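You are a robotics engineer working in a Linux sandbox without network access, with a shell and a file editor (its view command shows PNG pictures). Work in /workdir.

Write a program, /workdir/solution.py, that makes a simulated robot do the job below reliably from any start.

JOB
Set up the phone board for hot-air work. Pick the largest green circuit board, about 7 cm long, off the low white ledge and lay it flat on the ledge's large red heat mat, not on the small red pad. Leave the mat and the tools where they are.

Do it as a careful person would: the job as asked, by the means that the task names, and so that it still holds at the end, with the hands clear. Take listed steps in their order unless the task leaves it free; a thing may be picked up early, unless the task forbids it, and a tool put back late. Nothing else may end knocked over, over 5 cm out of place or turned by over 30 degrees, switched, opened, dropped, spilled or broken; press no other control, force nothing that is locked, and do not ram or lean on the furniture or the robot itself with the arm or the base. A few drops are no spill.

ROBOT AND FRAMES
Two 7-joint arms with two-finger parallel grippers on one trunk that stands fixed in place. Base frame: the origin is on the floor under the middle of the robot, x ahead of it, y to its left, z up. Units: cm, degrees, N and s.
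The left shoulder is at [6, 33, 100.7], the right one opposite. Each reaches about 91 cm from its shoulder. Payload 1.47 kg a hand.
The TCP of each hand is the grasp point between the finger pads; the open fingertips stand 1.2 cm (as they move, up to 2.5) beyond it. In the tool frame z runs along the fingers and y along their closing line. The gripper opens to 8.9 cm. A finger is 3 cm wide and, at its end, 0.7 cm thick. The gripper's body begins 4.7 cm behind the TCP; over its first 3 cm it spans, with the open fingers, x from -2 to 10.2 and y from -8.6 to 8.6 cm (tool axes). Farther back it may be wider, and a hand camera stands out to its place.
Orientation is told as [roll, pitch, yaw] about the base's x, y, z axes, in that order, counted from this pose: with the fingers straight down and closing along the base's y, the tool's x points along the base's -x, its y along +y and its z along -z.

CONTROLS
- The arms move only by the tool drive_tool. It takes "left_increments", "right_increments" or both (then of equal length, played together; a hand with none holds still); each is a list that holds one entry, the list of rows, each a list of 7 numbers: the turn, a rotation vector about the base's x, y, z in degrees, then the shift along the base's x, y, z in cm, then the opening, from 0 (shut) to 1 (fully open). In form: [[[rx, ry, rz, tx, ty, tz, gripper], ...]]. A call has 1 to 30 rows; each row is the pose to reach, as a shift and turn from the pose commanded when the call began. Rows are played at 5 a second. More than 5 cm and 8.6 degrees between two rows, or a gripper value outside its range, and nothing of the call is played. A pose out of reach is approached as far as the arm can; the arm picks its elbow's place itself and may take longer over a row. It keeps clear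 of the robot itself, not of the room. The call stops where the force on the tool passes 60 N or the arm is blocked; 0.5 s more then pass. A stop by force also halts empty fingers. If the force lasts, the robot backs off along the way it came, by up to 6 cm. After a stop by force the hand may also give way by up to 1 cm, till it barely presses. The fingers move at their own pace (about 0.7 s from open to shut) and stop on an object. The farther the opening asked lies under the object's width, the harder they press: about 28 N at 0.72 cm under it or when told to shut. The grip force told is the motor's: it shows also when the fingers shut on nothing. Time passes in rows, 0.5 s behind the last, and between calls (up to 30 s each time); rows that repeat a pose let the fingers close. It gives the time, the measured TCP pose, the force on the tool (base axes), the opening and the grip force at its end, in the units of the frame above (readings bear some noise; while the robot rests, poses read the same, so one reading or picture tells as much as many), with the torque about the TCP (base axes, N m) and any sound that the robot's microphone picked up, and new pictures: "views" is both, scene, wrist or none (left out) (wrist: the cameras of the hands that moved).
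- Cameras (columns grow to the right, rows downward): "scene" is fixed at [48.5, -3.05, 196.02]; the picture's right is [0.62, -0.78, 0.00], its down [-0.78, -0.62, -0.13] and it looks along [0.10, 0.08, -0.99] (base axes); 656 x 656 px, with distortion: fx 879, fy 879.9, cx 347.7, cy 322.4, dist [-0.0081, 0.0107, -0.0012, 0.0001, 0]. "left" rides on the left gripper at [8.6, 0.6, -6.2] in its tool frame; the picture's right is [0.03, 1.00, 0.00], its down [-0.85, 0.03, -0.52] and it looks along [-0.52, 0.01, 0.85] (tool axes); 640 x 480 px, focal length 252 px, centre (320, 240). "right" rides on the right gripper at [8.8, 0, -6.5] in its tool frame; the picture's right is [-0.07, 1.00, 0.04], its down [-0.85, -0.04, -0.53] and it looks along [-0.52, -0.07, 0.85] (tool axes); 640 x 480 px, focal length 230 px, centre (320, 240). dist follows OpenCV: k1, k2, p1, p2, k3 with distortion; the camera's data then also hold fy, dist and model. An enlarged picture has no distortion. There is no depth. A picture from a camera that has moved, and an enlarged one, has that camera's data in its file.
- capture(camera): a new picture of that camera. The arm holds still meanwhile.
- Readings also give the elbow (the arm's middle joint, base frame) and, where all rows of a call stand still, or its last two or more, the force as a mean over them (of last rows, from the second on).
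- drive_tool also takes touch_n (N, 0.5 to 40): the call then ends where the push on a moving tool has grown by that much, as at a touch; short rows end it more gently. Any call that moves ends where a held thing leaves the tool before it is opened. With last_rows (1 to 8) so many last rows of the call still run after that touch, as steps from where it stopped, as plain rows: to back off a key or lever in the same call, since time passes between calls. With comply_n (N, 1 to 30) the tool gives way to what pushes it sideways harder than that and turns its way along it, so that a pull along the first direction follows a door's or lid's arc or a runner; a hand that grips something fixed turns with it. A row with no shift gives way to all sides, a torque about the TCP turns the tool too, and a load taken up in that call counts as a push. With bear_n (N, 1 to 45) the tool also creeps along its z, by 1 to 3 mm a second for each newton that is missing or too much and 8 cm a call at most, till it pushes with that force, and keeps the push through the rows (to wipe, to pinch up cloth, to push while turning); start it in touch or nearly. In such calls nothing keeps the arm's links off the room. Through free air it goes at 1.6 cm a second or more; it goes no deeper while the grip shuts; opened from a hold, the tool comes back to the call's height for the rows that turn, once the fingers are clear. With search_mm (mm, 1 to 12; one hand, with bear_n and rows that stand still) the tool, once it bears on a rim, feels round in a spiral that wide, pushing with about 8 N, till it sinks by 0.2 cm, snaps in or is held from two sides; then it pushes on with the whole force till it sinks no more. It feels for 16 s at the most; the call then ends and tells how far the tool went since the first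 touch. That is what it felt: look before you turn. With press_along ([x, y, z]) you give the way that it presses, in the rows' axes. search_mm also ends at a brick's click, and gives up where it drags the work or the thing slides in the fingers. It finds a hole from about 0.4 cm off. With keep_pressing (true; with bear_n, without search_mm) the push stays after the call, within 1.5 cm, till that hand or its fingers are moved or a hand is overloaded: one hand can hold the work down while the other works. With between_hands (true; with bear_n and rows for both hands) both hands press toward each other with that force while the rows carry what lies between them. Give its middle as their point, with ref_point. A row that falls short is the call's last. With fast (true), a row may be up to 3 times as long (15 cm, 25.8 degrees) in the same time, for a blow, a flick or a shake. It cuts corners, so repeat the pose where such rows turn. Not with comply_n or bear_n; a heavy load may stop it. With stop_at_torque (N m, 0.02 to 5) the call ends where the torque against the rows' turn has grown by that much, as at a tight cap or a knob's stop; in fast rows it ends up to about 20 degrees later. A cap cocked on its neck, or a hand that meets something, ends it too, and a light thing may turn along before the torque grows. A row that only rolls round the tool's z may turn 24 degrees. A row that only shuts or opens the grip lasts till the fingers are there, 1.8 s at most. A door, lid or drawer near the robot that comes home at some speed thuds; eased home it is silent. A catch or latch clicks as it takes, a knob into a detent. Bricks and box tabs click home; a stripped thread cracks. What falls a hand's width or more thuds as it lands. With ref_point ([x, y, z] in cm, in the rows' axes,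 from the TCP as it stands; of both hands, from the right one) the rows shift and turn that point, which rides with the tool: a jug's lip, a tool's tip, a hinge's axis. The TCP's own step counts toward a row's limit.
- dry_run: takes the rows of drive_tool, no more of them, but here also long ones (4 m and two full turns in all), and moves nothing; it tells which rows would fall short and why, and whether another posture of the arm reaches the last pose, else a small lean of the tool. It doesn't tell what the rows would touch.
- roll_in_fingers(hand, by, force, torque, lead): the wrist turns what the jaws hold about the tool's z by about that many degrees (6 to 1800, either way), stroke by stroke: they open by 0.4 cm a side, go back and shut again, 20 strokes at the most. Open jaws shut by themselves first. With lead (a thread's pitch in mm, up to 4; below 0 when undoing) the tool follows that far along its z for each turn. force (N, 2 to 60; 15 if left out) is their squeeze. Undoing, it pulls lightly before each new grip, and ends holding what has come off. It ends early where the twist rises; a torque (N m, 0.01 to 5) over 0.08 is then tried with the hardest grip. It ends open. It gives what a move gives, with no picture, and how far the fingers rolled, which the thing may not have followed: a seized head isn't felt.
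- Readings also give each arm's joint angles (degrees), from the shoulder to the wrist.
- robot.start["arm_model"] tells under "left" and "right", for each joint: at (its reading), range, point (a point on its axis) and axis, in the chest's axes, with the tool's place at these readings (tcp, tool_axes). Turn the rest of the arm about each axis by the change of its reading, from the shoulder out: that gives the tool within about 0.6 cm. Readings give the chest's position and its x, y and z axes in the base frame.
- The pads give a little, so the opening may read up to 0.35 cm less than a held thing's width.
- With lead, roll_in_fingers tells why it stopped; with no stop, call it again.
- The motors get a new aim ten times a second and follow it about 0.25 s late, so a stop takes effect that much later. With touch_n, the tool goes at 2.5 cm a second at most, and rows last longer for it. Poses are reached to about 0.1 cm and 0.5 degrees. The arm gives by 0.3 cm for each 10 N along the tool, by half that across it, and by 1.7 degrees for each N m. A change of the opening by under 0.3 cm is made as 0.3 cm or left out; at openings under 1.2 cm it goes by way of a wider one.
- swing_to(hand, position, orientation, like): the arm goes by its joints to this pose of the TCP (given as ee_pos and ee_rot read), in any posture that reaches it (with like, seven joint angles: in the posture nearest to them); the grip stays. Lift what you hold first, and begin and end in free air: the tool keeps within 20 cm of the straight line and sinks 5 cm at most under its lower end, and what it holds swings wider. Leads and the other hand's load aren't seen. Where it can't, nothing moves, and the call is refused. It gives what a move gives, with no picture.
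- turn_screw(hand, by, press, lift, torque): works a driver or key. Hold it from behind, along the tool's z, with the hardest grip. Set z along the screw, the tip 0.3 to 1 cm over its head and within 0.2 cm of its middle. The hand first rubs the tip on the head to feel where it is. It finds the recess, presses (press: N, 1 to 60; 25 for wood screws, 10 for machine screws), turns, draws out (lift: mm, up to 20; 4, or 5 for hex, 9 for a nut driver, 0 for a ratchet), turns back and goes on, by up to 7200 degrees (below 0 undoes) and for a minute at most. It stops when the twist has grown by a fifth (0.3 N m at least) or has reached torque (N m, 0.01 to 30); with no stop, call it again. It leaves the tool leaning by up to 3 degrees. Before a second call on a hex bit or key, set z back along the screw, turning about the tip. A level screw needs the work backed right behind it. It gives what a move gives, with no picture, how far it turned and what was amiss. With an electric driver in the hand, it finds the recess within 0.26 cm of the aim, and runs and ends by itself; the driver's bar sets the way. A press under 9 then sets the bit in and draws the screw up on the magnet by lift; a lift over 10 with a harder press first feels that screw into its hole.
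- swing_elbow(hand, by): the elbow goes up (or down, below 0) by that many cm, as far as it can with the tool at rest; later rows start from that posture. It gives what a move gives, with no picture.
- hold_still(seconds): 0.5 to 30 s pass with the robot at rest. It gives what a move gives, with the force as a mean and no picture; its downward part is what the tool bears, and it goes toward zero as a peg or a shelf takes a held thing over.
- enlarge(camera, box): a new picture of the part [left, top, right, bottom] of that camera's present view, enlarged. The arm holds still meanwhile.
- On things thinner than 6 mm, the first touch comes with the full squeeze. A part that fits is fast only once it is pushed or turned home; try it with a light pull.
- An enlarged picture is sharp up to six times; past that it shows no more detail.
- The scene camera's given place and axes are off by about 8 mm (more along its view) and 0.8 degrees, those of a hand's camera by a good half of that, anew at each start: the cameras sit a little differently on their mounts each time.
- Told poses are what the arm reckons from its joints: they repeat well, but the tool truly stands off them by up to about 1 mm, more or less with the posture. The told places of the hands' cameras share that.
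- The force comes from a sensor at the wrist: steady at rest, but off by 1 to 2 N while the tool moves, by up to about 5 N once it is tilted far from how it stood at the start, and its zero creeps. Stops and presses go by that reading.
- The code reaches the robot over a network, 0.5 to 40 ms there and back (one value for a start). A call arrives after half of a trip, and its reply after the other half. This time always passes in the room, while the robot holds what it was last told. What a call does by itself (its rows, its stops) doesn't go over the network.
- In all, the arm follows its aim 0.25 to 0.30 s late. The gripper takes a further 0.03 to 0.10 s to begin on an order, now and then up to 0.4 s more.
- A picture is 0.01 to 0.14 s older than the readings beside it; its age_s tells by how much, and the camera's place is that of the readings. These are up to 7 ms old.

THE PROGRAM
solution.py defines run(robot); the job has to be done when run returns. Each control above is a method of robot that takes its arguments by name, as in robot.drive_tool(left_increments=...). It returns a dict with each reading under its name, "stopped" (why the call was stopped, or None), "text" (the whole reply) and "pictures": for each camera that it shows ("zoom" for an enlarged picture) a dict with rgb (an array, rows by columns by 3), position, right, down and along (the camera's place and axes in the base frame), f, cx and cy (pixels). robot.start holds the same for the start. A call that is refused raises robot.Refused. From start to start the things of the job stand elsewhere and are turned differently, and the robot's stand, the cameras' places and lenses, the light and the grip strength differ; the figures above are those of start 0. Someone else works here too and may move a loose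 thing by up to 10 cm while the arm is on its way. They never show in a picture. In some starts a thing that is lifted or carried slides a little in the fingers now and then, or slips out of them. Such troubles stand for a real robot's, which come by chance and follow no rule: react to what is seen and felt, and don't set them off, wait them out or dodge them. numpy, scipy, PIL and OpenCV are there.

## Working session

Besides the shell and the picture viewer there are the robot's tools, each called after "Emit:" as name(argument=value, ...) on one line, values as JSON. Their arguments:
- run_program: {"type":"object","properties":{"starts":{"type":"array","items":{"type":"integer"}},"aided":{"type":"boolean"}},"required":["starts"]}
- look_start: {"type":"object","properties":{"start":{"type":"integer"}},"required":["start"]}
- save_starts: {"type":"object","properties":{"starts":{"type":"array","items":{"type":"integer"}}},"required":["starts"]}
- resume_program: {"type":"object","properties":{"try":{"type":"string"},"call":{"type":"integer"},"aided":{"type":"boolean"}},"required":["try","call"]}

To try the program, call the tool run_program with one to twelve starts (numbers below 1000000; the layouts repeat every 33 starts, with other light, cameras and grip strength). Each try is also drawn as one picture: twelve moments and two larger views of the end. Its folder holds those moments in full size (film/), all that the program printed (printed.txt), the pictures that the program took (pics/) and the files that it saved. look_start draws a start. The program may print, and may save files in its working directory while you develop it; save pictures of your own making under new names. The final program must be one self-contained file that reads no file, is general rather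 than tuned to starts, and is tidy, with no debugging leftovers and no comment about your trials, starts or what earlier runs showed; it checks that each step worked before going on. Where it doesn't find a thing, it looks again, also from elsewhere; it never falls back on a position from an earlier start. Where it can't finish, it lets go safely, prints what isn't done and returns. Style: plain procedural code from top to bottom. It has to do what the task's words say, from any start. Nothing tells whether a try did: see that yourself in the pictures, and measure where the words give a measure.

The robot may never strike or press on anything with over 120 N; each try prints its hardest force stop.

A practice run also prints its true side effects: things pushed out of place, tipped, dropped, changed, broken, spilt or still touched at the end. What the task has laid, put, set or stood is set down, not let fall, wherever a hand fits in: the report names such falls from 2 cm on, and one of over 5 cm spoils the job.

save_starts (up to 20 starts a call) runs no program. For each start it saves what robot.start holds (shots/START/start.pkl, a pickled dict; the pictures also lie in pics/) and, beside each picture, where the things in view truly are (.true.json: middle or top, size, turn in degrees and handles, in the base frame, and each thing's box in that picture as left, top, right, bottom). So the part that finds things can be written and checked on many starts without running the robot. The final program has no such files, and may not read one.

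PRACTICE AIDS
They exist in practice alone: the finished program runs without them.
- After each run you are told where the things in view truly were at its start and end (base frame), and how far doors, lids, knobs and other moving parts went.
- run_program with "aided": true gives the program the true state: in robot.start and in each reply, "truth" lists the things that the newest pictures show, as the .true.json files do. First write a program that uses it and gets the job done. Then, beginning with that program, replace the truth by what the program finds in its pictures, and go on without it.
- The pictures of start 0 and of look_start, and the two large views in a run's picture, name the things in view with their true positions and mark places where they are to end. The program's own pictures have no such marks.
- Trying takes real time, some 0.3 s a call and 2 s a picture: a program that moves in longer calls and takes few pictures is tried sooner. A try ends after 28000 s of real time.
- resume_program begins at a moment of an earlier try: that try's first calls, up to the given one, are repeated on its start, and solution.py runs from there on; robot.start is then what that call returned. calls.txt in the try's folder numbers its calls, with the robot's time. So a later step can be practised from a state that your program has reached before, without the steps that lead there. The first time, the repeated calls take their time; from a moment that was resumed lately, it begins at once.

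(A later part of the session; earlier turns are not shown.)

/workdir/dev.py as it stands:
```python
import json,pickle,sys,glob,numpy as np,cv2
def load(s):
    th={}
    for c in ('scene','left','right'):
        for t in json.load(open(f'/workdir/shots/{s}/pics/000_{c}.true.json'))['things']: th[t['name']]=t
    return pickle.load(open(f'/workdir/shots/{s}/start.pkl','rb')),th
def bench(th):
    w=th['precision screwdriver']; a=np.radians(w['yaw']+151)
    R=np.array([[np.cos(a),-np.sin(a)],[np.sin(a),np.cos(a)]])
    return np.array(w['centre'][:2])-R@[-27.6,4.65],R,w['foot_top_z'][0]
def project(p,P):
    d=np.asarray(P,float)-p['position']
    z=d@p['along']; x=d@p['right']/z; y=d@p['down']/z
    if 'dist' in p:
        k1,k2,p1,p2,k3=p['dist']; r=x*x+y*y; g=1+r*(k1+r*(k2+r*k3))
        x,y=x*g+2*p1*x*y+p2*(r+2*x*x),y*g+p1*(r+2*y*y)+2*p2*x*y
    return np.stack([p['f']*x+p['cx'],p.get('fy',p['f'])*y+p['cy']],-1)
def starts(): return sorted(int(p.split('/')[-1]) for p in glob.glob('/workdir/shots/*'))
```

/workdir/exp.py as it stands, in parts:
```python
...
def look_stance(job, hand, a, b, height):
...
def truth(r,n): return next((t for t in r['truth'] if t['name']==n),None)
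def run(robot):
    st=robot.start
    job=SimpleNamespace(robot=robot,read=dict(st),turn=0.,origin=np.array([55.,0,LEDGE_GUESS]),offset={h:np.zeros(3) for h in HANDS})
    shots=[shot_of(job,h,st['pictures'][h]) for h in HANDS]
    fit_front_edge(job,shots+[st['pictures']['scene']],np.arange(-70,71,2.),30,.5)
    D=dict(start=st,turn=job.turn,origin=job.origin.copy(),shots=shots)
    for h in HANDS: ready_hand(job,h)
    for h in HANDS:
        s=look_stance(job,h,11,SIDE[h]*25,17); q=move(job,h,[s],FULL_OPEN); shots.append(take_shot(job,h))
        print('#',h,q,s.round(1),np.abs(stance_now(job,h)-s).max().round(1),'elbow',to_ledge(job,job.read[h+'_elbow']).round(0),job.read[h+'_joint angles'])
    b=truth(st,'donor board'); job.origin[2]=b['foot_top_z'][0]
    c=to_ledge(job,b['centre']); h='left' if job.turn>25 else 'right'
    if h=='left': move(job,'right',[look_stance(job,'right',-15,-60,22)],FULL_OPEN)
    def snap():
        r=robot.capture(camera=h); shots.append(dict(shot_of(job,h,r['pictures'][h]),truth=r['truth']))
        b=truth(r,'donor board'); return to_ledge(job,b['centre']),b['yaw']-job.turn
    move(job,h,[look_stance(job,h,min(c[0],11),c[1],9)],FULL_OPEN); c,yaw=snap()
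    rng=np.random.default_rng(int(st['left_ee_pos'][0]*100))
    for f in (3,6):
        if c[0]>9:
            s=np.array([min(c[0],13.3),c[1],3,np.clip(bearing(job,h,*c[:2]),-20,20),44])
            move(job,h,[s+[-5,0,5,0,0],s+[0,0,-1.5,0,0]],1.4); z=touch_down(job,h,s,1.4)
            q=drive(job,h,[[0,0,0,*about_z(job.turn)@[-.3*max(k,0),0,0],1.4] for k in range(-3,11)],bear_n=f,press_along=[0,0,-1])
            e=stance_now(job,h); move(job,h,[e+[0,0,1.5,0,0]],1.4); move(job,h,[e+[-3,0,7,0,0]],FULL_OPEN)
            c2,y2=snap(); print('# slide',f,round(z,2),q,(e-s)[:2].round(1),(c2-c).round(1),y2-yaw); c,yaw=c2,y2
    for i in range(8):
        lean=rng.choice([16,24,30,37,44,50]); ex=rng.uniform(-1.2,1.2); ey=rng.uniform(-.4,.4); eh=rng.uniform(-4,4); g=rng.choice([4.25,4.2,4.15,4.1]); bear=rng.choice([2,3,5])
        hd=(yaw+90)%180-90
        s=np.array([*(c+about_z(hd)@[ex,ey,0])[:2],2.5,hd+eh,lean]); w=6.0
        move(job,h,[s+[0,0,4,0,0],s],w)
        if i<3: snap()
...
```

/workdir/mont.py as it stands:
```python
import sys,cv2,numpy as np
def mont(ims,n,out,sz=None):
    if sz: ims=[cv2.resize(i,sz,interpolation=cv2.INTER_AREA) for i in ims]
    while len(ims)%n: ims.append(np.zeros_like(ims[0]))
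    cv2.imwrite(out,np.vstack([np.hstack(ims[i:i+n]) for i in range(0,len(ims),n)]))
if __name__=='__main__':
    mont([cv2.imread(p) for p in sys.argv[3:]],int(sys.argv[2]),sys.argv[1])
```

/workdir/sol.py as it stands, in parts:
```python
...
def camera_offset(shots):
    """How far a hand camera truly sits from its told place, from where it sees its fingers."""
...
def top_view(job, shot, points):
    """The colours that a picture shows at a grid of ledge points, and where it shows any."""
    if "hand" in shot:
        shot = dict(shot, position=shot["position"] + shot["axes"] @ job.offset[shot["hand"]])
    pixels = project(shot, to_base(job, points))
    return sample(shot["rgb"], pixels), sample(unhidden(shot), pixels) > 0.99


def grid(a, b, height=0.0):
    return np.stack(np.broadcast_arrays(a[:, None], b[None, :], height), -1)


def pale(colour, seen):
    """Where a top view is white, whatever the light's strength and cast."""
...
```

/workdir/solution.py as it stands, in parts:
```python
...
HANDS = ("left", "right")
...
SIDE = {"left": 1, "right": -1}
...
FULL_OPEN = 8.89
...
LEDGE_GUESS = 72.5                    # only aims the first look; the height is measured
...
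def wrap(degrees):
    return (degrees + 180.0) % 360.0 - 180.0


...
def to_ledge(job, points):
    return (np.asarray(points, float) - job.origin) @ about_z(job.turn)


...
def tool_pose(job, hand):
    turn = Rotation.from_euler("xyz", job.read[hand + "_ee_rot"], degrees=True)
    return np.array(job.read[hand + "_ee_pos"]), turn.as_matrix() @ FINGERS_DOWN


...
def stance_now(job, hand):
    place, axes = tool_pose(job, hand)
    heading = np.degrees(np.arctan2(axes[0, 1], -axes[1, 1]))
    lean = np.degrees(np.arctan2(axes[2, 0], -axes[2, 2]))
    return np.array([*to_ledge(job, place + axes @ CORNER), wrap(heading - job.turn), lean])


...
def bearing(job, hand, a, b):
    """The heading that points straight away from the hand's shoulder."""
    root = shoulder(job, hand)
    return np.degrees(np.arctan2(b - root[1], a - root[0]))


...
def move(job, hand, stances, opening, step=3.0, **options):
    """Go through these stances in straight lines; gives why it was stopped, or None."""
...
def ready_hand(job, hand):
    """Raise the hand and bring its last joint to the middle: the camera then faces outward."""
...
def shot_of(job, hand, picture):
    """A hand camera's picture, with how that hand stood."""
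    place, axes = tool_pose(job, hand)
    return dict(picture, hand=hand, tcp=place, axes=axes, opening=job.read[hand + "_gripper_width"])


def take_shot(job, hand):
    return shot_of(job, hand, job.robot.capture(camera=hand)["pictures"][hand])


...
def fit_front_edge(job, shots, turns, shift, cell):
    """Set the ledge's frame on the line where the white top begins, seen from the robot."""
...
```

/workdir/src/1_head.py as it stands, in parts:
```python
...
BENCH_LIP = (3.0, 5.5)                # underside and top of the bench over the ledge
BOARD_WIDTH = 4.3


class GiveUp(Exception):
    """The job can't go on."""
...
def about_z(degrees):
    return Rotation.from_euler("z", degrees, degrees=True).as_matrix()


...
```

View /workdir/m2.png

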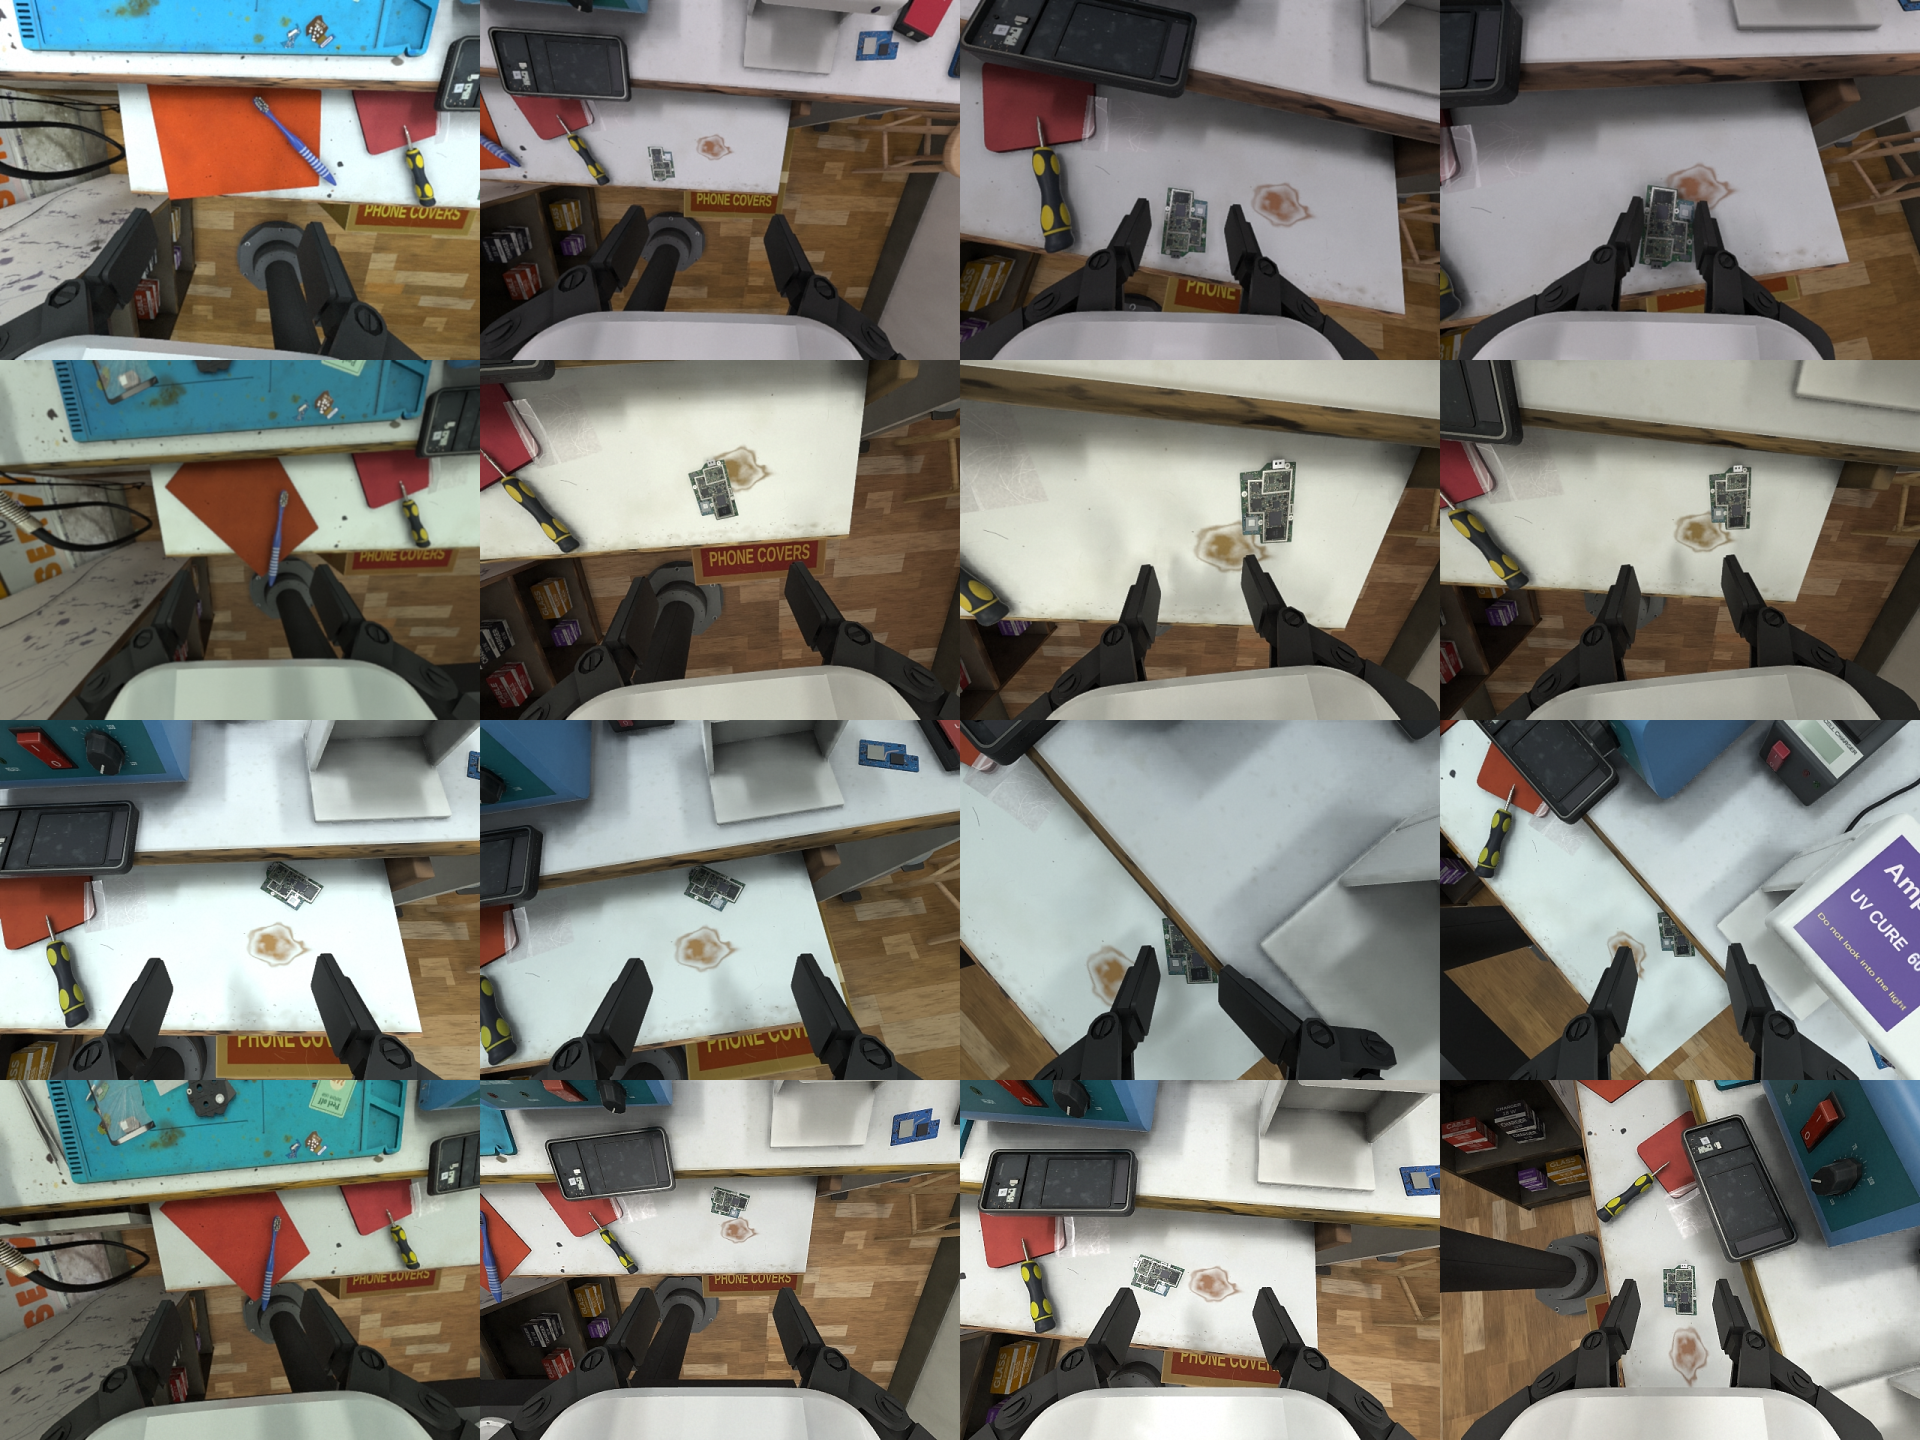

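```bash
cd /workdir && python - <<'E'
from dev import *
for s in starts():
    st,th=load(s); o,R,z=bench(th); b=th['donor board']
    print(s,b.get('size'),th['worn heat mat'].get('size') if 'worn heat mat' in th else None,np.round(st['left_joint angles']).astype(int),np.round(st['right_joint angles']).astype(int),np.round(st['left_ee_pos']),np.round(st['right_ee_pos']))
print(b); print(th['worn heat mat']); print(st['arm_model']['left']['range'],st['arm_model']['right']['range'])
E
grep -h '# left\|# right' runs/009_*/printed.txt
```

```text
0 [6.8, 4.3, 0.4] [17.0, 12.0] [  46  -11  -31  122   -6   68 -163] [ -29   31   60   99  -29   67 -141] [ 48.  24. 100.] [ 58. -14.  93.]
1 [6.8, 4.3, 0.4] [17.0, 12.0] [  0   2  -7 113   0  64 173] [  -6   35   36   78  -21   73 -149] [54. 39. 97.] [ 64. -12.  95.]
2 [6.8, 4.3, 0.4] [17.0, 12.0] [  58  -30  -44  126  -21   77 -156] [ -42   29   72  106  -30   68 -139] [ 43.  30. 103.] [ 55. -15.  94.]
3 [6.8, 4.3, 0.4] [17.0, 12.0] [  26    4   11  104   -1   72 -143] [  72  -39  -54  126  -31   81 -149] [ 46.   4. 102.] [ 44. -31. 102.]
4 [6.8, 4.3, 0.4] [17.0, 12.0] [  71  -30  -42  128  -21   77 -143] [   3   10   25  109   -5   62 -150] [ 41.  21. 102.] [ 52. -10.  95.]
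5 [6.8, 4.3, 0.4] [17.0, 12.0] [  48  -31  -19  148  -11   62 -144] [ -41   18   69  115  -19   60 -143] [34. 19. 94.] [ 52. -14.  93.]
6 [6.8, 4.3, 0.4] [17.0, 12.0] [   4    4   14  113   -1   63 -162] [ -53   29   76  105  -30   70 -148] [53. 18. 96.] [ 57. -23.  96.]
7 [6.8, 4.3, 0.4] [17.0, 12.0] [-78 -25  47 121  18  77 143] [  30   11   11  101   -2   68 -138] [ 43.  47. 104.] [46.  1. 98.]
8 [6.8, 4.3, 0.4] [17.0, 12.0] [ -10    8   22  119   -4   53 -166] [ -55   29   77  107  -30   69 -148] [54. 24. 90.] [ 56. -23.  95.]
9 [6.8, 4.3, 0.4] [17.0, 12.0] [  57  -30  -44  126  -21   78 -158] [  29   -3    3  113    0   70 -148] [ 43.  32. 103.] [ 45.  -9. 101.]
10 [6.8, 4.3, 0.4] [17.0, 12.0] [-20  29  32  91 164 -65  16] [-24   8 -15 102   2  70 140] [50. 32. 92.] [ 47. -65. 100.]
11 [6.8, 4.3, 0.4] [17.0, 12.0] [  90  -41  -65  124  -37   79 -140] [  28   -3    3  114    0   69 -149] [46. 27. 99.] [ 45.  -9. 101.]
12 [6.8, 4.3, 0.4] [17.0, 12.0] [   6    7   24  101   -3   73 -149] [  84  -42  -64  124  -37   80 -145] [ 51.   8. 102.] [ 46. -31. 100.]
13 [6.8, 4.3, 0.4] [17.0, 12.0] [  38  -10  -11  123   -2   66 -152] [ -44   33   70  102  -33   69 -145] [44. 14. 99.] [ 59. -21.  94.]
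14 [6.8, 4.3, 0.4] [17.0, 12.0] [  82  -34  -50  126  -26   78 -137] [ -42   30   72  109  -32   64 -138] [ 42.  20. 102.] [ 55. -15.  92.]
15 [6.8, 4.3, 0.4] [17.0, 12.0] [  47  -11  -19  117   -4   73 -150] [  99  -29  -72  123  -30   69 -139] [ 44.  14. 103.] [ 47. -20.  97.]
16 [6.8, 4.3, 0.4] [17.0, 12.0] [-70 -35  65 127  33  72 159] [  -5   12   36  111   -9   59 -145] [46. 28. 97.] [51. -8. 93.]
17 [6.8, 4.3, 0.4] [17.0, 12.0] [  93  -38  -64  118  -34   82 -140] [ -23   20   53  106  -18   62 -143] [ 47.  25. 102.] [ 54. -12.  93.]
18 [6.8, 4.3, 0.4] [17.0, 12.0] [  43   -8  -31  117   -4   70 -166] [-38 -15  -5 125  -1  69 137] [ 49.  25. 101.] [ 35. -61. 101.]
19 [6.8, 4.3, 0.4] [17.0, 12.0] [   9    1    5  113    0   66 -166] [  87  -44  -61  127  -38   81 -139] [52. 22. 99.] [ 45. -27.  99.]
{'name': 'donor board', 'centre': [57.5, -27.9, 72.5], 'size': [6.8, 4.3, 0.4], 'yaw': -172.0, 'tilt': 0, 'foot_top_z': [72.4, 72.7], 'box': [295, 217, 328, 251]}
{'name': 'worn heat mat', 'top': [62.9, 21.2, 72.6], 'size': [17.0, 12.0], 'yaw': -154.0, 'box': [514, 168, 623, 283]}
[[-175.0, 175.0], [-116.0, 118.0], [-175.0, 175.0], [-3.0, 181.0], [-175.0, 175.0], [-95.0, 178.0], [-175.0, 175.0]] [[-175.0, 175.0], [-116.0, 118.0], [-175.0, 175.0], [-3.0, 181.0], [-175.0, 175.0], [-95.0, 178.0], [-175.0, 175.0]]
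# left None [ 4.1 25.  17.   0.  20. ] 0.3 elbow [-30.  34.  41.] [-15.4, 59.2, 62.1, 54.6, 119.4, -71.2, -145.5]
# right None [  4.1 -25.   17.    0.   20. ] 0.4 elbow [-43. -33.  53.] [-0.3, 23.4, 11.6, 100.7, -12.2, 37.4, 16.0]
# left None [ 4.1 25.  17.   0.  20. ] 0.3 elbow [-40.  33.  58.] [21.5, -8.8, -18.1, 140.9, -12.7, 28.3, 19.1]
# right None [  4.1 -25.   17.    0.   20. ] 0.1 elbow [-41. -33.  57.] [4.5, 4.5, 11.2, 126.4, -8.3, 29.6, 16.2]
# left None [ 4.1 25.  17.   0.  20. ] 0.2 elbow [-41.  32.  57.] [10.2, 6.5, 3.1, 124.1, -7.0, 29.7, 14.9]
# right None [  4.1 -25.   17.    0.   20. ] 0.2 elbow [-41. -33.  58.] [51.5, -2.2, -46.2, 133.5, -10.3, 28.7, 17.4]
# left None [ 4.5 22.6 17.  20.  20. ] 0.2 elbow [-39.  33.  58.] [15.2, -17.1, 9.8, 147.5, -17.0, 34.8, 51.5]
# right None [  6.6 -19.7  17.  -50.   20. ] 0.3 elbow [-32. -34.  58.] [20.3, -18.7, 2.2, 146.0, -24.6, 51.2, 94.0]
# left None [  8.6  31.5  17.  -70.   20. ] 0.1 elbow [-31.  22.  57.] [-45.8, -26.6, -26.1, 149.1, 10.1, 58.2, -102.7]
# right None [  4.1 -25.   17.    0.   20. ] 0.3 elbow [-45. -28.  49.] [44.1, 34.6, 1.3, 82.8, -2.6, 42.9, 4.7]
# left None [ 4.1 25.  17.   0.  20. ] 0.3 elbow [-41.  32.  58.] [-5.7, -3.6, 15.8, 135.7, -5.6, 28.4, 14.8]
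# right None [  4.1 -25.   17.    0.   20. ] 0.2 elbow [-41. -30.  58.] [-41.4, -5.7, 51.5, 135.9, 1.7, 28.1, 9.2]
```

```bash
cd /workdir && cp exp.py exp9.py && python - <<'E'
s=open('exp9.py').read()
s=s[:s.index('def run(robot)')]+'''
def run(robot):
    st=robot.start
    job=SimpleNamespace(robot=robot,read=dict(st),turn=0.,origin=np.array([55.,0,LEDGE_GUESS]),offset={h:np.zeros(3) for h in HANDS})
    shots=[shot_of(job,h,st['pictures'][h]) for h in HANDS]
    fit_front_edge(job,shots+[st['pictures']['scene']],np.arange(-70,71,2.),30,.5)
    D=dict(start=st,turn=job.turn,origin=job.origin.copy(),shots=shots)
    for h in HANDS:
        p=tool_pose(job,h)[0]; p[2]=max(p[2],job.origin[2]+26)
        j=job.read[h+'_joint angles']
        hd=bearing(job,h,*to_ledge(job,p)[:2])+job.turn
        try:
            r=robot.swing_to(hand=h,position=[float(x) for x in p],orientation=[0,0,float(wrap(hd+180))],like=list(j[:4])+[0,60,0]); job.read.update(r)
            print('#',h,j,'->',r[h+'_joint angles'],r['stopped'],r['time'])
        except robot.Refused as e: print('#',h,'refused',e); ready_hand(job,h)
    for h in HANDS:
        for b,z in ((14,15),(30,15)):
            s=look_stance(job,h,9,SIDE[h]*b,z); q=move(job,h,[s],FULL_OPEN); shots.append(take_shot(job,h))
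            print('#',h,q,s.round(1),np.abs(stance_now(job,h)-s).max().round(1),'elbow',to_ledge(job,job.read[h+'_elbow']).round(0),job.read[h+'_joint angles'])
    pickle.dump(D,open('data.pkl','wb'))
    print('\\n'*3000)
'''
open('exp.py','w').write(s)
E
cat src/[1-3]*.py exp.py > solution.py
```

```text
(no output)
```

Emit:
run_program(starts=[10,15], aided=true)

```text
start 10: the program ran to its end; ended at 20 s after 10 calls; force stops 0; side effects: none; picture: runs/010_start10/film.png
truly, at the start (base frame, cm): donor board middle [70.6, -13.0, 72.0], turned 10.0 degrees; worn heat mat top [70.7, 26.4, 72.1], turned -91.0 degrees; old toothbrush middle [73.1, 19.0, 72.8], turned -129.0 degrees; blue port board middle [84.2, 23.0, 77.7], turned -30.0 degrees; SIM reader flex cable middle [85.1, 20.1, 77.7], turned 48.0 degrees; buzzer module middle [87.3, 44.1, 77.9], turned -71.0 degrees; precision screwdriver middle [71.4, 0.6, 72.8], turned -147.0 degrees; camera bracket middle [90.7, 33.7, 77.9], turned -70.0 degrees; headphone jack board middle [87.6, 47.4, 77.7], turned -35.0 degrees; red laminating pad middle [79.0, 5.4, 72.1], turned -65.0 degrees
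truly, at the end (base frame, cm): donor board middle [70.6, -13.0, 72.0], turned 10.0 degrees; worn heat mat top [70.7, 26.4, 72.1], turned -91.0 degrees; old toothbrush middle [73.1, 19.0, 72.8], turned -129.0 degrees; blue port board middle [84.2, 23.0, 77.7], turned -30.0 degrees; UV start key middle [91.8, -34.8, 86.3], slid to -0.0 (shut 0.0, open 0.2); SIM reader flex cable middle [85.1, 20.1, 77.7], turned 48.0 degrees; buzzer module middle [87.3, 44.1, 77.9], turned -71.0 degrees; UV curing lamp middle [92.0, -30.9, 81.7], turned -86.0 degrees; camera bracket middle [90.7, 33.7, 77.9], turned -70.0 degrees; warmer dial middle [87.8, -8.1, 82.4], turned to 0.0 degrees (shut 0.0, open 270.0); headphone jack board middle [87.6, 47.4, 77.7], turned -35.0 degrees; used paper wipe middle [93.3, 37.4, 77.7], its own corners [[90.6, 40.0, 77.7], [93.2, 33.7, 77.7], [96.0, 34.8, 77.7], [93.4, 41.2, 77.7]], 100% lying open; scratched circuit board middle [91.4, -43.4, 77.5], turned -80.0 degrees; side key board middle [91.0, 47.0, 77.7], turned -53.0 degrees; opened phone middle [82.8, -2.2, 77.8], turned -85.0 degrees; steel connector bracket middle [94.1, 41.6, 77.7], turned 10.0 degrees
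truly, parts that move: warmer power switch turns from 0 (shut) to 24 (open) degrees: -0 at the start, -0 to -0 on the way, -0 at the end; warmer dial turns from 0 (shut) to 270 (open) degrees: 0 at the start, 0 to 0 on the way, 0 at the end; UV start key slides from 0 (shut) to 2 (open) mm: -0 at the start, -0 to -0 on the way, -0 at the end

start 15: the program ran to its end; ended at 16 s after 10 calls; force stops 0; side effects: none; picture: runs/010_start15/film.png
truly, at the start (base frame, cm): donor board middle [52.6, -21.0, 73.7], turned 17.0 degrees; worn heat mat top [57.1, 17.1, 73.7], turned -83.0 degrees; precision screwdriver middle [53.9, -7.9, 74.4], turned -151.0 degrees; warmer dial middle [69.6, -17.7, 84.1], turned to 0.0 degrees (shut 0.0, open 270.0); opened phone middle [64.8, -11.5, 79.4], turned -84.0 degrees; warmer power switch middle [70.2, -13.2, 84.2], turned to -0.0 degrees (shut 0.0, open 24.0); clear wrapper film middle [61.0, -12.5, 73.7], its own corners [[57.3, -9.7, 74.2], [58.7, -16.5, 73.5], [64.8, -15.2, 73.5], [63.3, -8.4, 74.2]], 100% lying open; red laminating pad middle [61.7, -3.8, 73.8], turned -69.0 degrees; old toothbrush middle [60.5, 10.1, 74.4], turned -120.0 degrees; blue port board middle [68.1, 13.6, 79.3], turned -34.0 degrees; SIM reader flex cable middle [68.6, 10.7, 80.0], turned 41.0 degrees; UV curing lamp middle [72.4, -40.8, 83.4], turned -90.0 degrees; screen warmer middle [81.5, -12.4, 84.3], turned -90.0 degrees; charger power switch middle [80.6, -26.6, 80.9], turned to -0.0 degrees (shut 0.0, open 24.0); display label card middle [75.3, 8.1, 79.3], turned -22.0 degrees; camera bracket middle [75.3, 23.9, 79.5], turned -74.0 degrees
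truly, at the end (base frame, cm): donor board middle [52.6, -21.0, 73.7], turned 17.0 degrees; worn heat mat top [57.1, 17.1, 73.7], turned -83.0 degrees; warmer dial middle [69.6, -17.7, 84.1], turned to 0.0 degrees (shut 0.0, open 270.0); buzzer module middle [72.6, 34.4, 79.6], turned -75.0 degrees; opened phone middle [64.8, -11.5, 79.4], turned -84.0 degrees; headphone jack board middle [73.1, 37.7, 79.3], turned -39.0 degrees; blue port board middle [68.1, 13.6, 79.3], turned -34.0 degrees; clear wrapper film middle [61.0, -12.5, 73.7], its own corners [[57.3, -9.7, 74.2], [58.7, -16.5, 73.5], [64.8, -15.2, 73.5], [63.3, -8.4, 74.2]], 100% lying open; precision screwdriver middle [53.9, -7.9, 74.4], turned -151.0 degrees; warmer power switch middle [70.2, -13.2, 84.2], turned to -0.0 degrees (shut 0.0, open 24.0); UV curing lamp middle [72.4, -40.8, 83.4], turned -90.0 degrees; camera bracket middle [75.3, 23.9, 79.5], turned -74.0 degrees; old toothbrush middle [60.5, 10.1, 74.4], turned -120.0 degrees; SIM reader flex cable middle [68.6, 10.7, 80.0], turned 41.0 degrees; hot-air gun middle [68.1, 53.0, 86.9], turned 0.0 degrees; cracked screen glass middle [78.3, 35.4, 79.9], turned 10.0 degrees
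truly, parts that move: warmer dial turns from 0 (shut) to 270 (open) degrees: 0 at the start, 0 to 0 on the way, 0 at the end; warmer power switch turns from 0 (shut) to 24 (open) degrees: -0 at the start, -0 to -0 on the way, -0 at the end; charger power switch turns from 0 (shut) to 24 (open) degrees: -0 at the start, -0 to -0 on the way, -0 at the end
```

```bash
cd /workdir && grep -h '#' runs/010_*/printed.txt
```

```text
# left [-20.2, 28.8, 31.9, 91.0, 163.7, -64.9, 15.5] -> [-3.3, -6.2, 4.7, 120.8, 0.8, 65.4, -0.7] None 4.6
# right [-24.4, 8.0, -14.8, 102.1, 2.3, 70.1, 140.1] -> [-30.8, 7.8, -7.9, 102.2, 1.2, 70.0, -1.0] None 8.1
# left None [ 2.1 14.  15.   0.  20. ] 0.1 elbow [-42.  29.  54.] [9.6, 21.6, 7.9, 106.4, -16.6, 34.1, 30.9]
# left None [ 2.1 30.  15.   0.  20. ] 0.1 elbow [-44.  33.  55.] [-6.4, 16.1, 7.6, 114.9, -6.5, 29.2, 7.5]
# right None [  2.1 -14.   15.    0.   20. ] 0.1 elbow [-42. -31.  52.] [5.1, 26.7, 17.8, 99.8, -23.0, 37.5, 33.9]
# right None [  2.1 -30.   15.    0.   20. ] 0.1 elbow [-44. -35.  54.] [-11.9, 20.8, 18.2, 109.1, -13.6, 31.7, 12.5]
# left [47.3, -10.6, -19.0, 117.2, -3.6, 72.8, -150.3] -> [32.7, -10.0, -5.5, 117.1, -0.9, 72.8, 0.8] None 4.3
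# right [99.2, -29.2, -72.4, 123.2, -29.7, 69.2, -139.4] -> [77.6, -14.5, -56.2, 122.0, -13.1, 66.7, 10.6] None 8.0
# left None [ 2.1 14.  15.   0.  20. ] 0.2 elbow [-38.  31.  58.] [27.0, -2.0, -2.1, 137.0, -18.0, 28.1, 39.6]
# left None [ 2.1 30.  15.   0.  20. ] 0.1 elbow [-42.  34.  58.] [19.2, -10.3, -15.7, 146.6, -9.2, 23.4, 11.1]
# right None [  2.1 -14.   15.    0.   20. ] 0.2 elbow [-38. -32.  58.] [73.8, -3.2, -49.1, 137.0, -21.7, 28.5, 42.0]
# right None [  2.1 -30.   15.    0.   20. ] 0.4 elbow [-41. -41.  57.] [61.8, -18.3, -59.2, 144.9, -35.7, 28.4, 30.9]
```

```bash
cd /workdir && cat > t4.py <<'E'
import pickle,glob,sys
from sol import *
import dev
from mont import mont
ims=[]
for f in sorted(glob.glob('runs/009*/data.pkl')+glob.glob('runs/010*/data.pkl')):
    s=int(f.split('start')[1].split('/')[0]); D=pickle.load(open(f,'rb')); _,th=dev.load(s); o,R,z=dev.bench(th)
    z=th['donor board']['foot_top_z'][0]
    job=SimpleNamespace(read=dict(D['start']),turn=D['turn'],origin=D['origin'].copy(),offset={})
    n=4 if '009' in f else 6
    sv=D['shots'][2:n]
    for h in HANDS: job.offset[h]=camera_offset([x for x in D['shots'][:n] if x['hand']==h])
    if n==6:
        hs=np.arange(-3,3,.1)
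        for i in (0,2):
            c=[]
            for h in hs:
                P=grid(np.arange(2,12,.25),np.arange(-45,45,.25),h)
                (c1,s1),(c2,s2)=top_view(job,sv[i],P),top_view(job,sv[i+1],P)
                m=s1&s2&(pale(c1,s1)|pale(c2,s2)); c.append(np.abs(np.log((c1+20)/(c2+20))).sum(-1)[m].mean())
            print('sweep',72.5+hs[np.argmin(c)]-z)
    job.origin[2]=z
    sc=fit_front_edge(job,sv,np.arange(-4,4.1,.25),3,.2)
    e=to_ledge(job,[[*(o+R@[-34.4,v]),z] for v in (-32,49)])
    print(s,'edge',e[:,:2].round(1).ravel(),round(sc,2),{h:v.round(2) for h,v in job.offset.items()})
    A=np.arange(-3,25,.2);B=np.arange(-52,52,.2)
    for x in (sv[0],sv[-1]):
        c,m=top_view(job,x,grid(A,B)); ims.append((c*m[...,None])[::-1,::-1,::-1].astype(np.uint8))
    c,m=top_view(job,sv[-1],grid(A,B,6.)); ims.append((c*m[...,None])[::-1,::-1,::-1].astype(np.uint8))
mont(ims,3,'m1.png')
E
cat src/[1-3]*.py > sol.py; time python t4.py
```

```text
10 edge [ -0.  -40.2  -1.1  40.8] 1.35 {'left': array([-0.26,  0.22,  0.3 ]), 'right': array([ 0.1 , -0.42, -0.28])}
18 edge [  0.4 -44.2  -1.3  36.7] 1.57 {'left': array([-0.22,  0.18, -0.1 ]), 'right': array([ 0.42, -0.12, -0.46])}
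19 edge [ -0.1 -39.7  -1.1  41.3] 1.36 {'left': array([ 0.2,  0.4, -0.7]), 'right': array([-0.04, -0.1 , -0.78])}
3 edge [  0.2 -48.5  -0.9  32.4] 1.47 {'left': array([-0.02,  0.18,  0.54]), 'right': array([-0.24,  0.06,  0.3 ])}
7 edge [ -0.2 -35.6  -0.6  45.4] 1.49 {'left': array([ 0.44,  0.3 , -0.24]), 'right': array([-0.56, -0.22,  0.02])}
8 edge [ -0.2 -42.6  -0.9  38.4] 1.36 {'left': array([ 0.06,  0.48, -0.24]), 'right': array([-0.14, -0.26,  0.02])}
sweep 0.10000000000000853
sweep 0.20000000000000284
10 edge [ -0.  -40.2  -1.1  40.8] 1.37 {'left': array([-0.24,  0.22,  0.28]), 'right': array([ 0.1 , -0.38, -0.26])}
sweep -0.09999999999999432
sweep 0.0
15 edge [  0.1 -43.9  -1.   37.1] 1.16 {'left': array([ 0.32, -0.8 ,  0.12]), 'right': array([-0.22,  0.22, -0.2 ])}
real	0m10.927s
user	0m9.492s
sys	0m1.760s
```

View /workdir/m1.png

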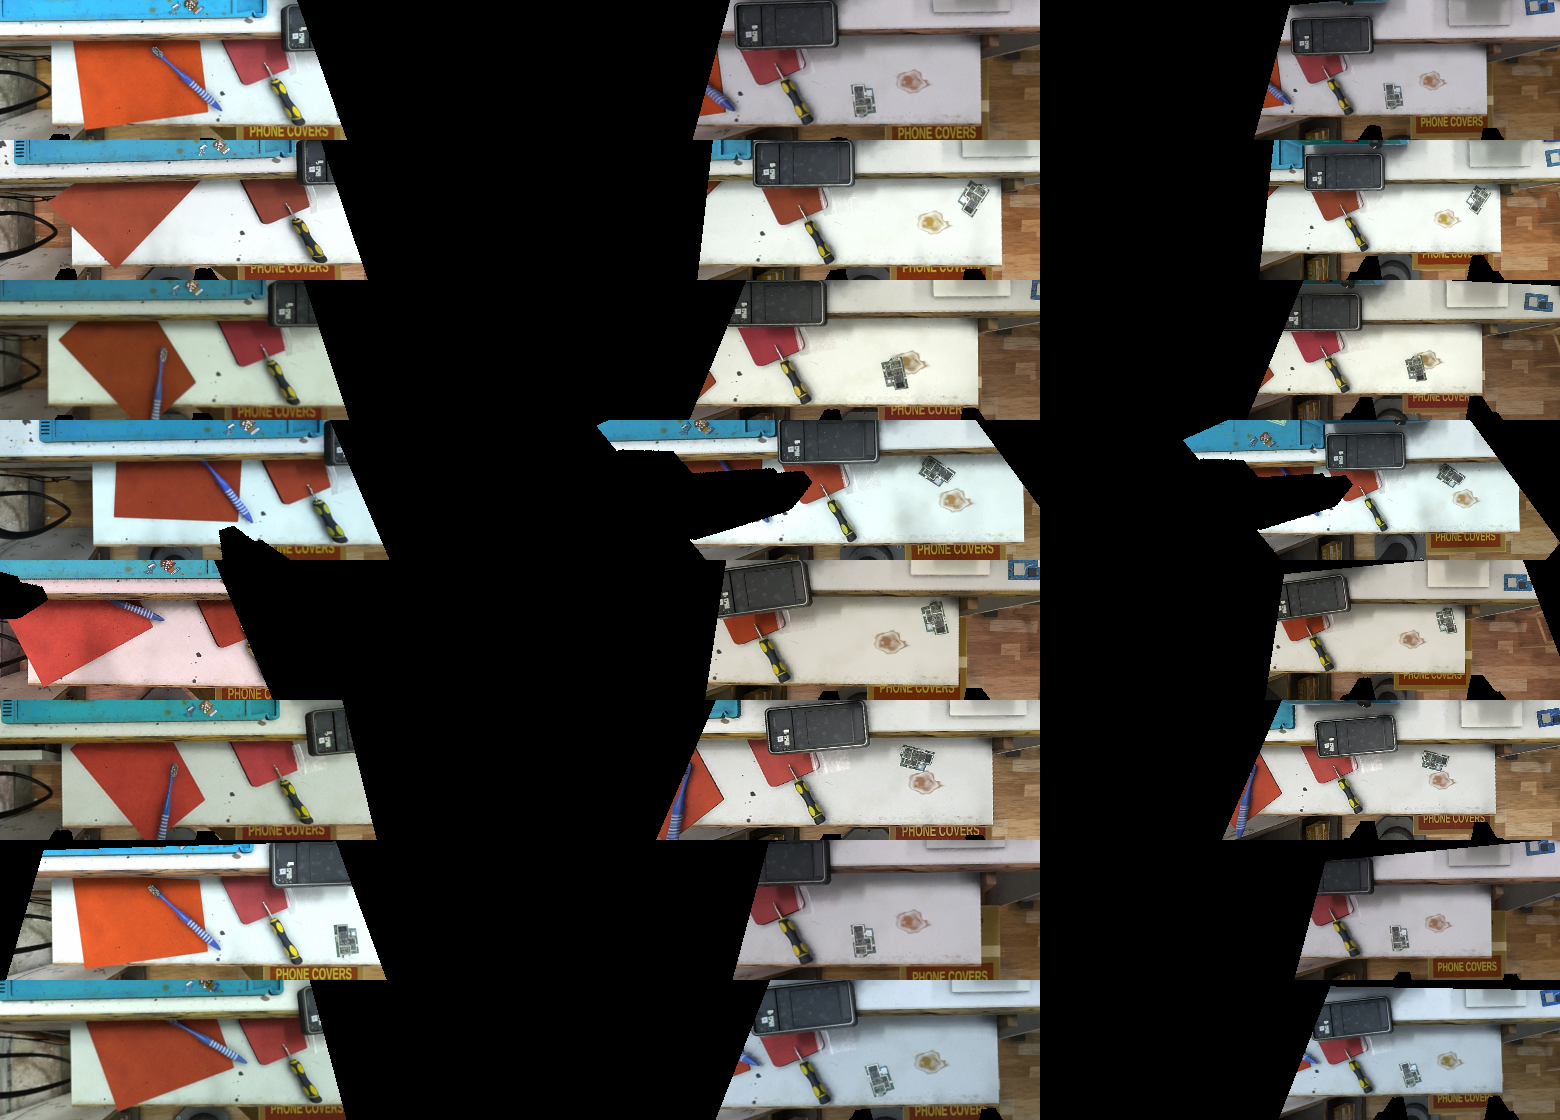

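```bash
cd /workdir && cat > src/4_map.py <<'E'

def fit_height(job, pairs):
    """Set the ledge's frame at the height where pictures from two places agree."""
    def mismatch(height):
        points = grid(np.arange(2, 12, CELL), ALONG, height)
        errors = []
        for pair in pairs:
            (one, seen_one), (two, seen_two) = (top_view(job, shot, points) for shot in pair)
            both = seen_one & seen_two & (pale(one, seen_one) | pale(two, seen_two))
            errors += [abs(np.log((one[both] + 20) / (two[both] + 20))).sum(-1), [3.0]]
        return np.concatenate(errors).mean()

    for reach, step in ((6.0, 0.6), (0.6, 0.1)):
        job.origin[2] += min(np.arange(-reach, reach, step), key=mismatch)


def reddish(colour, seen):
    """Where a top view is strongly red, once the light's cast is taken out."""
    white = pale(colour, seen)
    colour = colour / (np.median(colour[white], axis=0) if white.any() else 200.0)
    return seen & (colour[..., 0] > 1.8 * colour[..., 1:].max(-1) + 0.02)


def darkness(colour, seen, cell):
    """From 0 on bare ground to 1 on dark things: ledge, mat and stains are all bright in red."""
    red = cv2.GaussianBlur(colour[..., 0] * seen, (0, 0), 0.2 / cell)
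    ground = cv2.morphologyEx(red, cv2.MORPH_CLOSE, np.ones((int(3 / cell) | 1, int(9 / cell) | 1)))
    return np.clip((0.8 - colour[..., 0] / (ground + 1)) / 0.3, 0, 1) * seen


def disc(radius, cell=CELL):
    return cv2.getStructuringElement(cv2.MORPH_ELLIPSE, (2 * round(radius / cell) + 1,) * 2)


def patches(mask):
    """The connected parts of a mask, the largest first."""
    labels, count = ndimage.label(mask)
    return sorted((labels == k + 1 for k in range(count)), key=np.sum, reverse=True)


def fit_bounds(job, shots):
    """Find the ledge's two ends, the bench's edge over it, and what juts out from the bench."""
    def share(test, points, axis=()):
        views = [top_view(job, shot, points) for shot in shots]
        return sum(test(*view) for view in views).sum(axis) / (sum(seen for _, seen in views).sum(axis) + 0.01)

    ground = share(lambda *view: pale(*view) | reddish(*view), grid(np.arange(1, 14, CELL), ALONG), 0)
    runs = patches(ndimage.binary_closing(ground > 0.6, np.ones(round(9 / CELL))))
    if not runs:
        raise GiveUp("the ledge isn't in sight")
    job.ends = ALONG[runs[0]][[0, -1]]

    along = np.arange(*job.ends, CELL)
    deep = np.arange(10, 24, 0.1)
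    white = share(pale, grid(deep, along, np.mean(BENCH_LIP)), 1)
    job.bench = deep[np.argmax(ndimage.gaussian_filter1d(white, 7, order=2))]

    deep = job.bench - np.arange(-1, 7, CELL)
    dark = share(lambda *view: view[1] & ~pale(*view) & ~reddish(*view), grid(deep, ALONG, JUT_HEIGHT - 0.5))
    dark = cv2.morphologyEx(np.uint8(dark > 0.7), cv2.MORPH_CLOSE, disc(0.5))
    dark = cv2.morphologyEx(dark, cv2.MORPH_OPEN, np.ones((1, round(7 / CELL) | 1))) > 0
    dark &= (ALONG > job.ends[0] + 4) & (ALONG < job.ends[1] - 4) & (deep[:, None] < job.bench - 1.5)
    job.brow = ndimage.minimum_filter1d(np.where(dark, deep[:, None] - 0.3, job.bench).min(0), round(2 / CELL))


def ledge_view(job, shot, points):
    """A top view without what is off the ledge or hidden by the bench."""
    colour, seen = top_view(job, shot, points)
    seen &= (points[..., 0] > 0.2) & (points[..., 1] > job.ends[0] + 0.3) & (points[..., 1] < job.ends[1] - 0.3)
    eye = to_ledge(job, shot["position"])
    for height in (*BENCH_LIP, JUT_HEIGHT):
        a, b, _ = np.moveaxis(points + (eye - points) * height / eye[2], -1, 0)
        seen &= a + 0.4 < (job.bench if height == BENCH_LIP[0] else np.interp(b, ALONG, job.brow))
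    return colour, seen


def map_ground(job, shot):
    """Enter in the map what a picture shows from nearly above."""
    points = grid(DEEP, ALONG)
    colour, seen = ledge_view(job, shot, points)
    red = reddish(colour, seen)
    thing = (darkness(colour, seen, CELL) > 0.6) & ~red | (colour[..., 2] > 1.5 * colour[..., 0])
    eye = to_ledge(job, shot["position"])
    seen &= np.linalg.norm(points - eye, axis=-1) < 1.35 * eye[2]
    job.ground[seen] = np.select([thing, red], [THING, RED], WHITE)[seen]


# ---------------------------------------------------------------- the board

def outline_mask(outline, yaw, cell, reach=5.5):
    """An outline, turned and drawn about the middle of a square of cells."""
    half = round(reach / cell)
    mask = np.zeros((4 * (2 * half + 1),) * 2, np.uint8)
    corners = outline @ about_z(yaw)[:2, :2].T / cell + half
    cv2.fillPoly(mask, [np.round(4 * corners[:, ::-1] + 1.5).astype(np.int32)], 1)
    return cv2.resize(mask.astype(np.float32), None, fx=0.25, fy=0.25, interpolation=cv2.INTER_AREA)


def match_board(job, shot, deep, along, yaws):
    """Where a dark, finely patterned patch of the board's outline best stands on bare ground."""
    cell = deep[1] - deep[0]
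    colour, seen = ledge_view(job, shot, grid(deep, along, 0.2))
    dark = darkness(colour, seen, cell) * ~reddish(colour, seen)
    solid = cv2.morphologyEx(dark, cv2.MORPH_CLOSE, disc(0.3, cell))
    light = np.log(colour[..., 1] + 20)
    pattern = cv2.dilate(cv2.morphologyEx(light, cv2.MORPH_TOPHAT, disc(0.3, cell)), disc(0.6, cell))
    grey = np.clip(4 * (colour.min(-1) + 20) / (colour.max(-1) + 20) - 1.8, 0, 1)
    like = solid * grey * (0.3 + 0.7 * np.clip(pattern / 0.4, 0, 1))
    best = (-1.0, None)
    for yaw in yaws:
        inside = outline_mask(BOARD_OUTLINE, yaw, cell)
        ring = cv2.dilate(inside, disc(0.6, cell)) - inside
        inside += inside - cv2.erode(inside, disc(0.6, cell))
        score = 0
        for value, kernel in ((like, inside), (1 - solid, ring)):
            kernel = kernel / kernel.sum()
            shown = cv2.filter2D(np.float32(seen), -1, kernel, borderType=cv2.BORDER_CONSTANT)
            total = cv2.filter2D(np.float32((value - 0.5) * seen), -1, kernel, borderType=cv2.BORDER_CONSTANT)
            score = score + total / (0.75 * shown + 0.25)
        i, j = np.unravel_index(score.argmax(), score.shape)
        if score[i, j] > best[0]:
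            best = (score[i, j], np.array([deep[i], along[j], wrap(yaw)]))
    return best


def board_in(job, shot):
    """How well a picture shows the board, and the board's (a, b, yaw) in it."""
    _, (a, b, yaw) = match_board(job, shot, np.arange(-1, 30, 0.15), np.arange(*job.ends, 0.15), range(0, 360, 12))
    near = np.arange(-8, 8, 0.075)
    return match_board(job, shot, a + near, b + near, yaw + np.arange(-10.5, 11, 1.5))

E
python - <<'E'
import re
s=open('/workdir/src/1_head.py').read()
s=s.replace('''BOARD_WIDTH = 4.3
''','''JUT_HEIGHT = 6.5                      # top of what lies on the bench's edge
BOARD_WIDTH = 4.3
BOARD_OUTLINE = np.array([(-3.35, 2.15), (3.35, 2.15), (3.35, -0.3), (2.5, -0.5),
                          (2.5, -2.15), (-2.8, -2.15), (-2.8, -0.6), (-3.35, 0.0)])

CELL = 0.25                           # the map of the ledge
DEEP, ALONG = np.arange(-4, 32, CELL), np.arange(-68, 68, CELL)
UNSEEN, WHITE, RED, THING = range(4)
''')
open('/workdir/src/1_head.py','w').write(s)
E
cat > t5.py <<'E'
import pickle,glob,sys,time
from sol import *
import sol,dev
from mont import mont
ims=[]
for f in sorted(glob.glob('runs/009*/data.pkl')+glob.glob('runs/010*/data.pkl')):
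    s=int(f.split('start')[1].split('/')[0]); D=pickle.load(open(f,'rb')); _,th=dev.load(s); o,R,z=dev.bench(th)
    z=th['donor board']['foot_top_z'][0]
    job=SimpleNamespace(read=dict(D['start']),turn=D['turn'],origin=D['origin'].copy(),offset={},ground=np.zeros((len(DEEP),len(ALONG)),int))
    n=4 if '009' in f else 6
    sv=D['shots'][2:n]
    for h in HANDS: job.offset[h]=camera_offset([x for x in D['shots'][:n] if x['hand']==h])
    if n==6: fit_height(job,[sv[:2],sv[2:]])
    else: job.origin[2]=z
    sc=fit_front_edge(job,sv,np.arange(-4,4.1,.25),3,.2)
    fit_bounds(job,sv)
    print(s,round(job.origin[2]-z,2),job.ends,np.diff(job.ends),round(job.bench,1),job.brow.min().round(1),ALONG[job.brow<job.bench][[0,-1]]-job.ends[0])
    for x in sv: map_ground(job,x)
    im=np.array([[0,0,0],[255,255,255],[0,0,255],[255,0,0]],np.uint8)[job.ground]; im[DEEP[:,None]>job.brow]//=2
    ims.append(im[::-1,::-1])
    out=[]
    for x in D['shots'][2:]:
        t=time.time(); sc,p=board_in(job,x); t=time.time()-t
        b=next((t for t in x.get('truth',[]) if t['name']=='donor board'),th['donor board'])
        c=to_ledge(job,b['centre']); e=p-[*c[:2],b['yaw']-job.turn]
        out.append('%.2f(%.1f %.1f %.0f)'%(sc,e[0],e[1],wrap(e[2])) if np.hypot(*e[:2])<2 else '[%.2f]'%sc)
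    print('   ',*out,round(t,2))
mont(ims,2,'m1.png')
E
cat src/[1-4]*.py > sol.py; time python t5.py
```

```text
10 0.0 [-40.25  41.5 ] [81.75] 16.3 13.7 [22.5 78.5]
    [0.36] 0.68(0.1 0.1 1) 0.79(0.1 0.1 -1) 0.85(0.1 0.1 -1) 0.44(1.0 -1.0 -96) 0.78(0.0 -0.0 -0) 0.82(0.0 0.1 -0) 0.78(0.1 -0.0 -1) 0.86(0.1 0.0 -1) 0.71
18 0.0 [-44.25  37.5 ] [81.75] 16.3 14.2 [3.5 5.5]
    [0.32] 0.70(-0.0 0.1 -1) 0.76(0.1 -0.1 -1) 0.81(0.0 -0.1 0) 0.81(0.1 -0.1 0) 0.89(0.1 -0.1 0) 0.51(-0.4 -0.0 -1) 0.87(0.1 -0.1 -1) 0.88(0.0 0.0 -1) 0.65(-0.1 -0.1 -4) 0.85(0.0 -0.1 -1) 0.89(0.1 -0.1 -1) 0.73
19 0.0 [-39.5   42.25] [81.75] 16.4 14.3 [25.5 78.5]
    [0.35] 0.79(0.2 -0.0 -1) 0.81(0.2 0.1 -1) 0.83(0.1 0.2 -1) 0.85(0.1 0.1 -1) 0.70(0.3 0.0 -3) 0.60(0.7 -0.4 -87) 0.83(0.1 -0.0 -2) 0.82(0.1 -0.0 -0) 0.7
3 0.0 [-48.75  33.25] [82.] 16.3 14.2 [75.75 78.75]
    [0.32] 0.82(0.0 -0.0 0) 0.86(-0.1 -0.0 0) 0.79(0.1 0.1 -1) 0.81(0.1 0.0 -0) 0.36(0.2 -0.0 -6) 0.55(0.2 0.1 -3) 0.48(0.2 0.0 -5) 0.58(0.2 0.2 -3) [0.32] 0.71
7 0.0 [-35.75  46.75] [82.5] 16.5 13.2 [21.75 65.25]
    [0.33] 0.82(0.0 -0.1 -1) 0.87(-0.1 -0.2 -1) [0.35] [0.34] [0.28] [0.31] [0.31] [0.32] [0.33] 0.73
8 0.0 [-42.5   39.25] [81.75] 16.2 13.4 [22.75 78.5 ]
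    [0.36] 0.89(0.1 0.1 -2) 0.89(0.1 0.0 -2) 0.87(0.1 -0.0 0) 0.91(0.1 -0.0 0) 0.91(0.1 -0.1 -0) 0.91(0.1 -0.1 -0) 0.90(0.0 -0.0 -0) 0.91(0.1 -0.0 -0) 0.73
10 0.2 [-40.    41.25] [81.25] 16.5 13.7 [ 3.5 78. ]
    0.78(0.1 0.0 -1) [0.31] 0.74(0.1 0.1 -1) 0.69(0.1 -0.0 1) 0.74
15 -0.1 [-43.5   37.75] [81.25] 16.5 13.4 [ 3.5  41.75]
    [0.33] [0.32] 0.67(-0.1 0.2 0) 0.62(-0.2 0.2 0) 0.72
real	0m59.776s
user	0m57.972s
sys	0m2.113s
```

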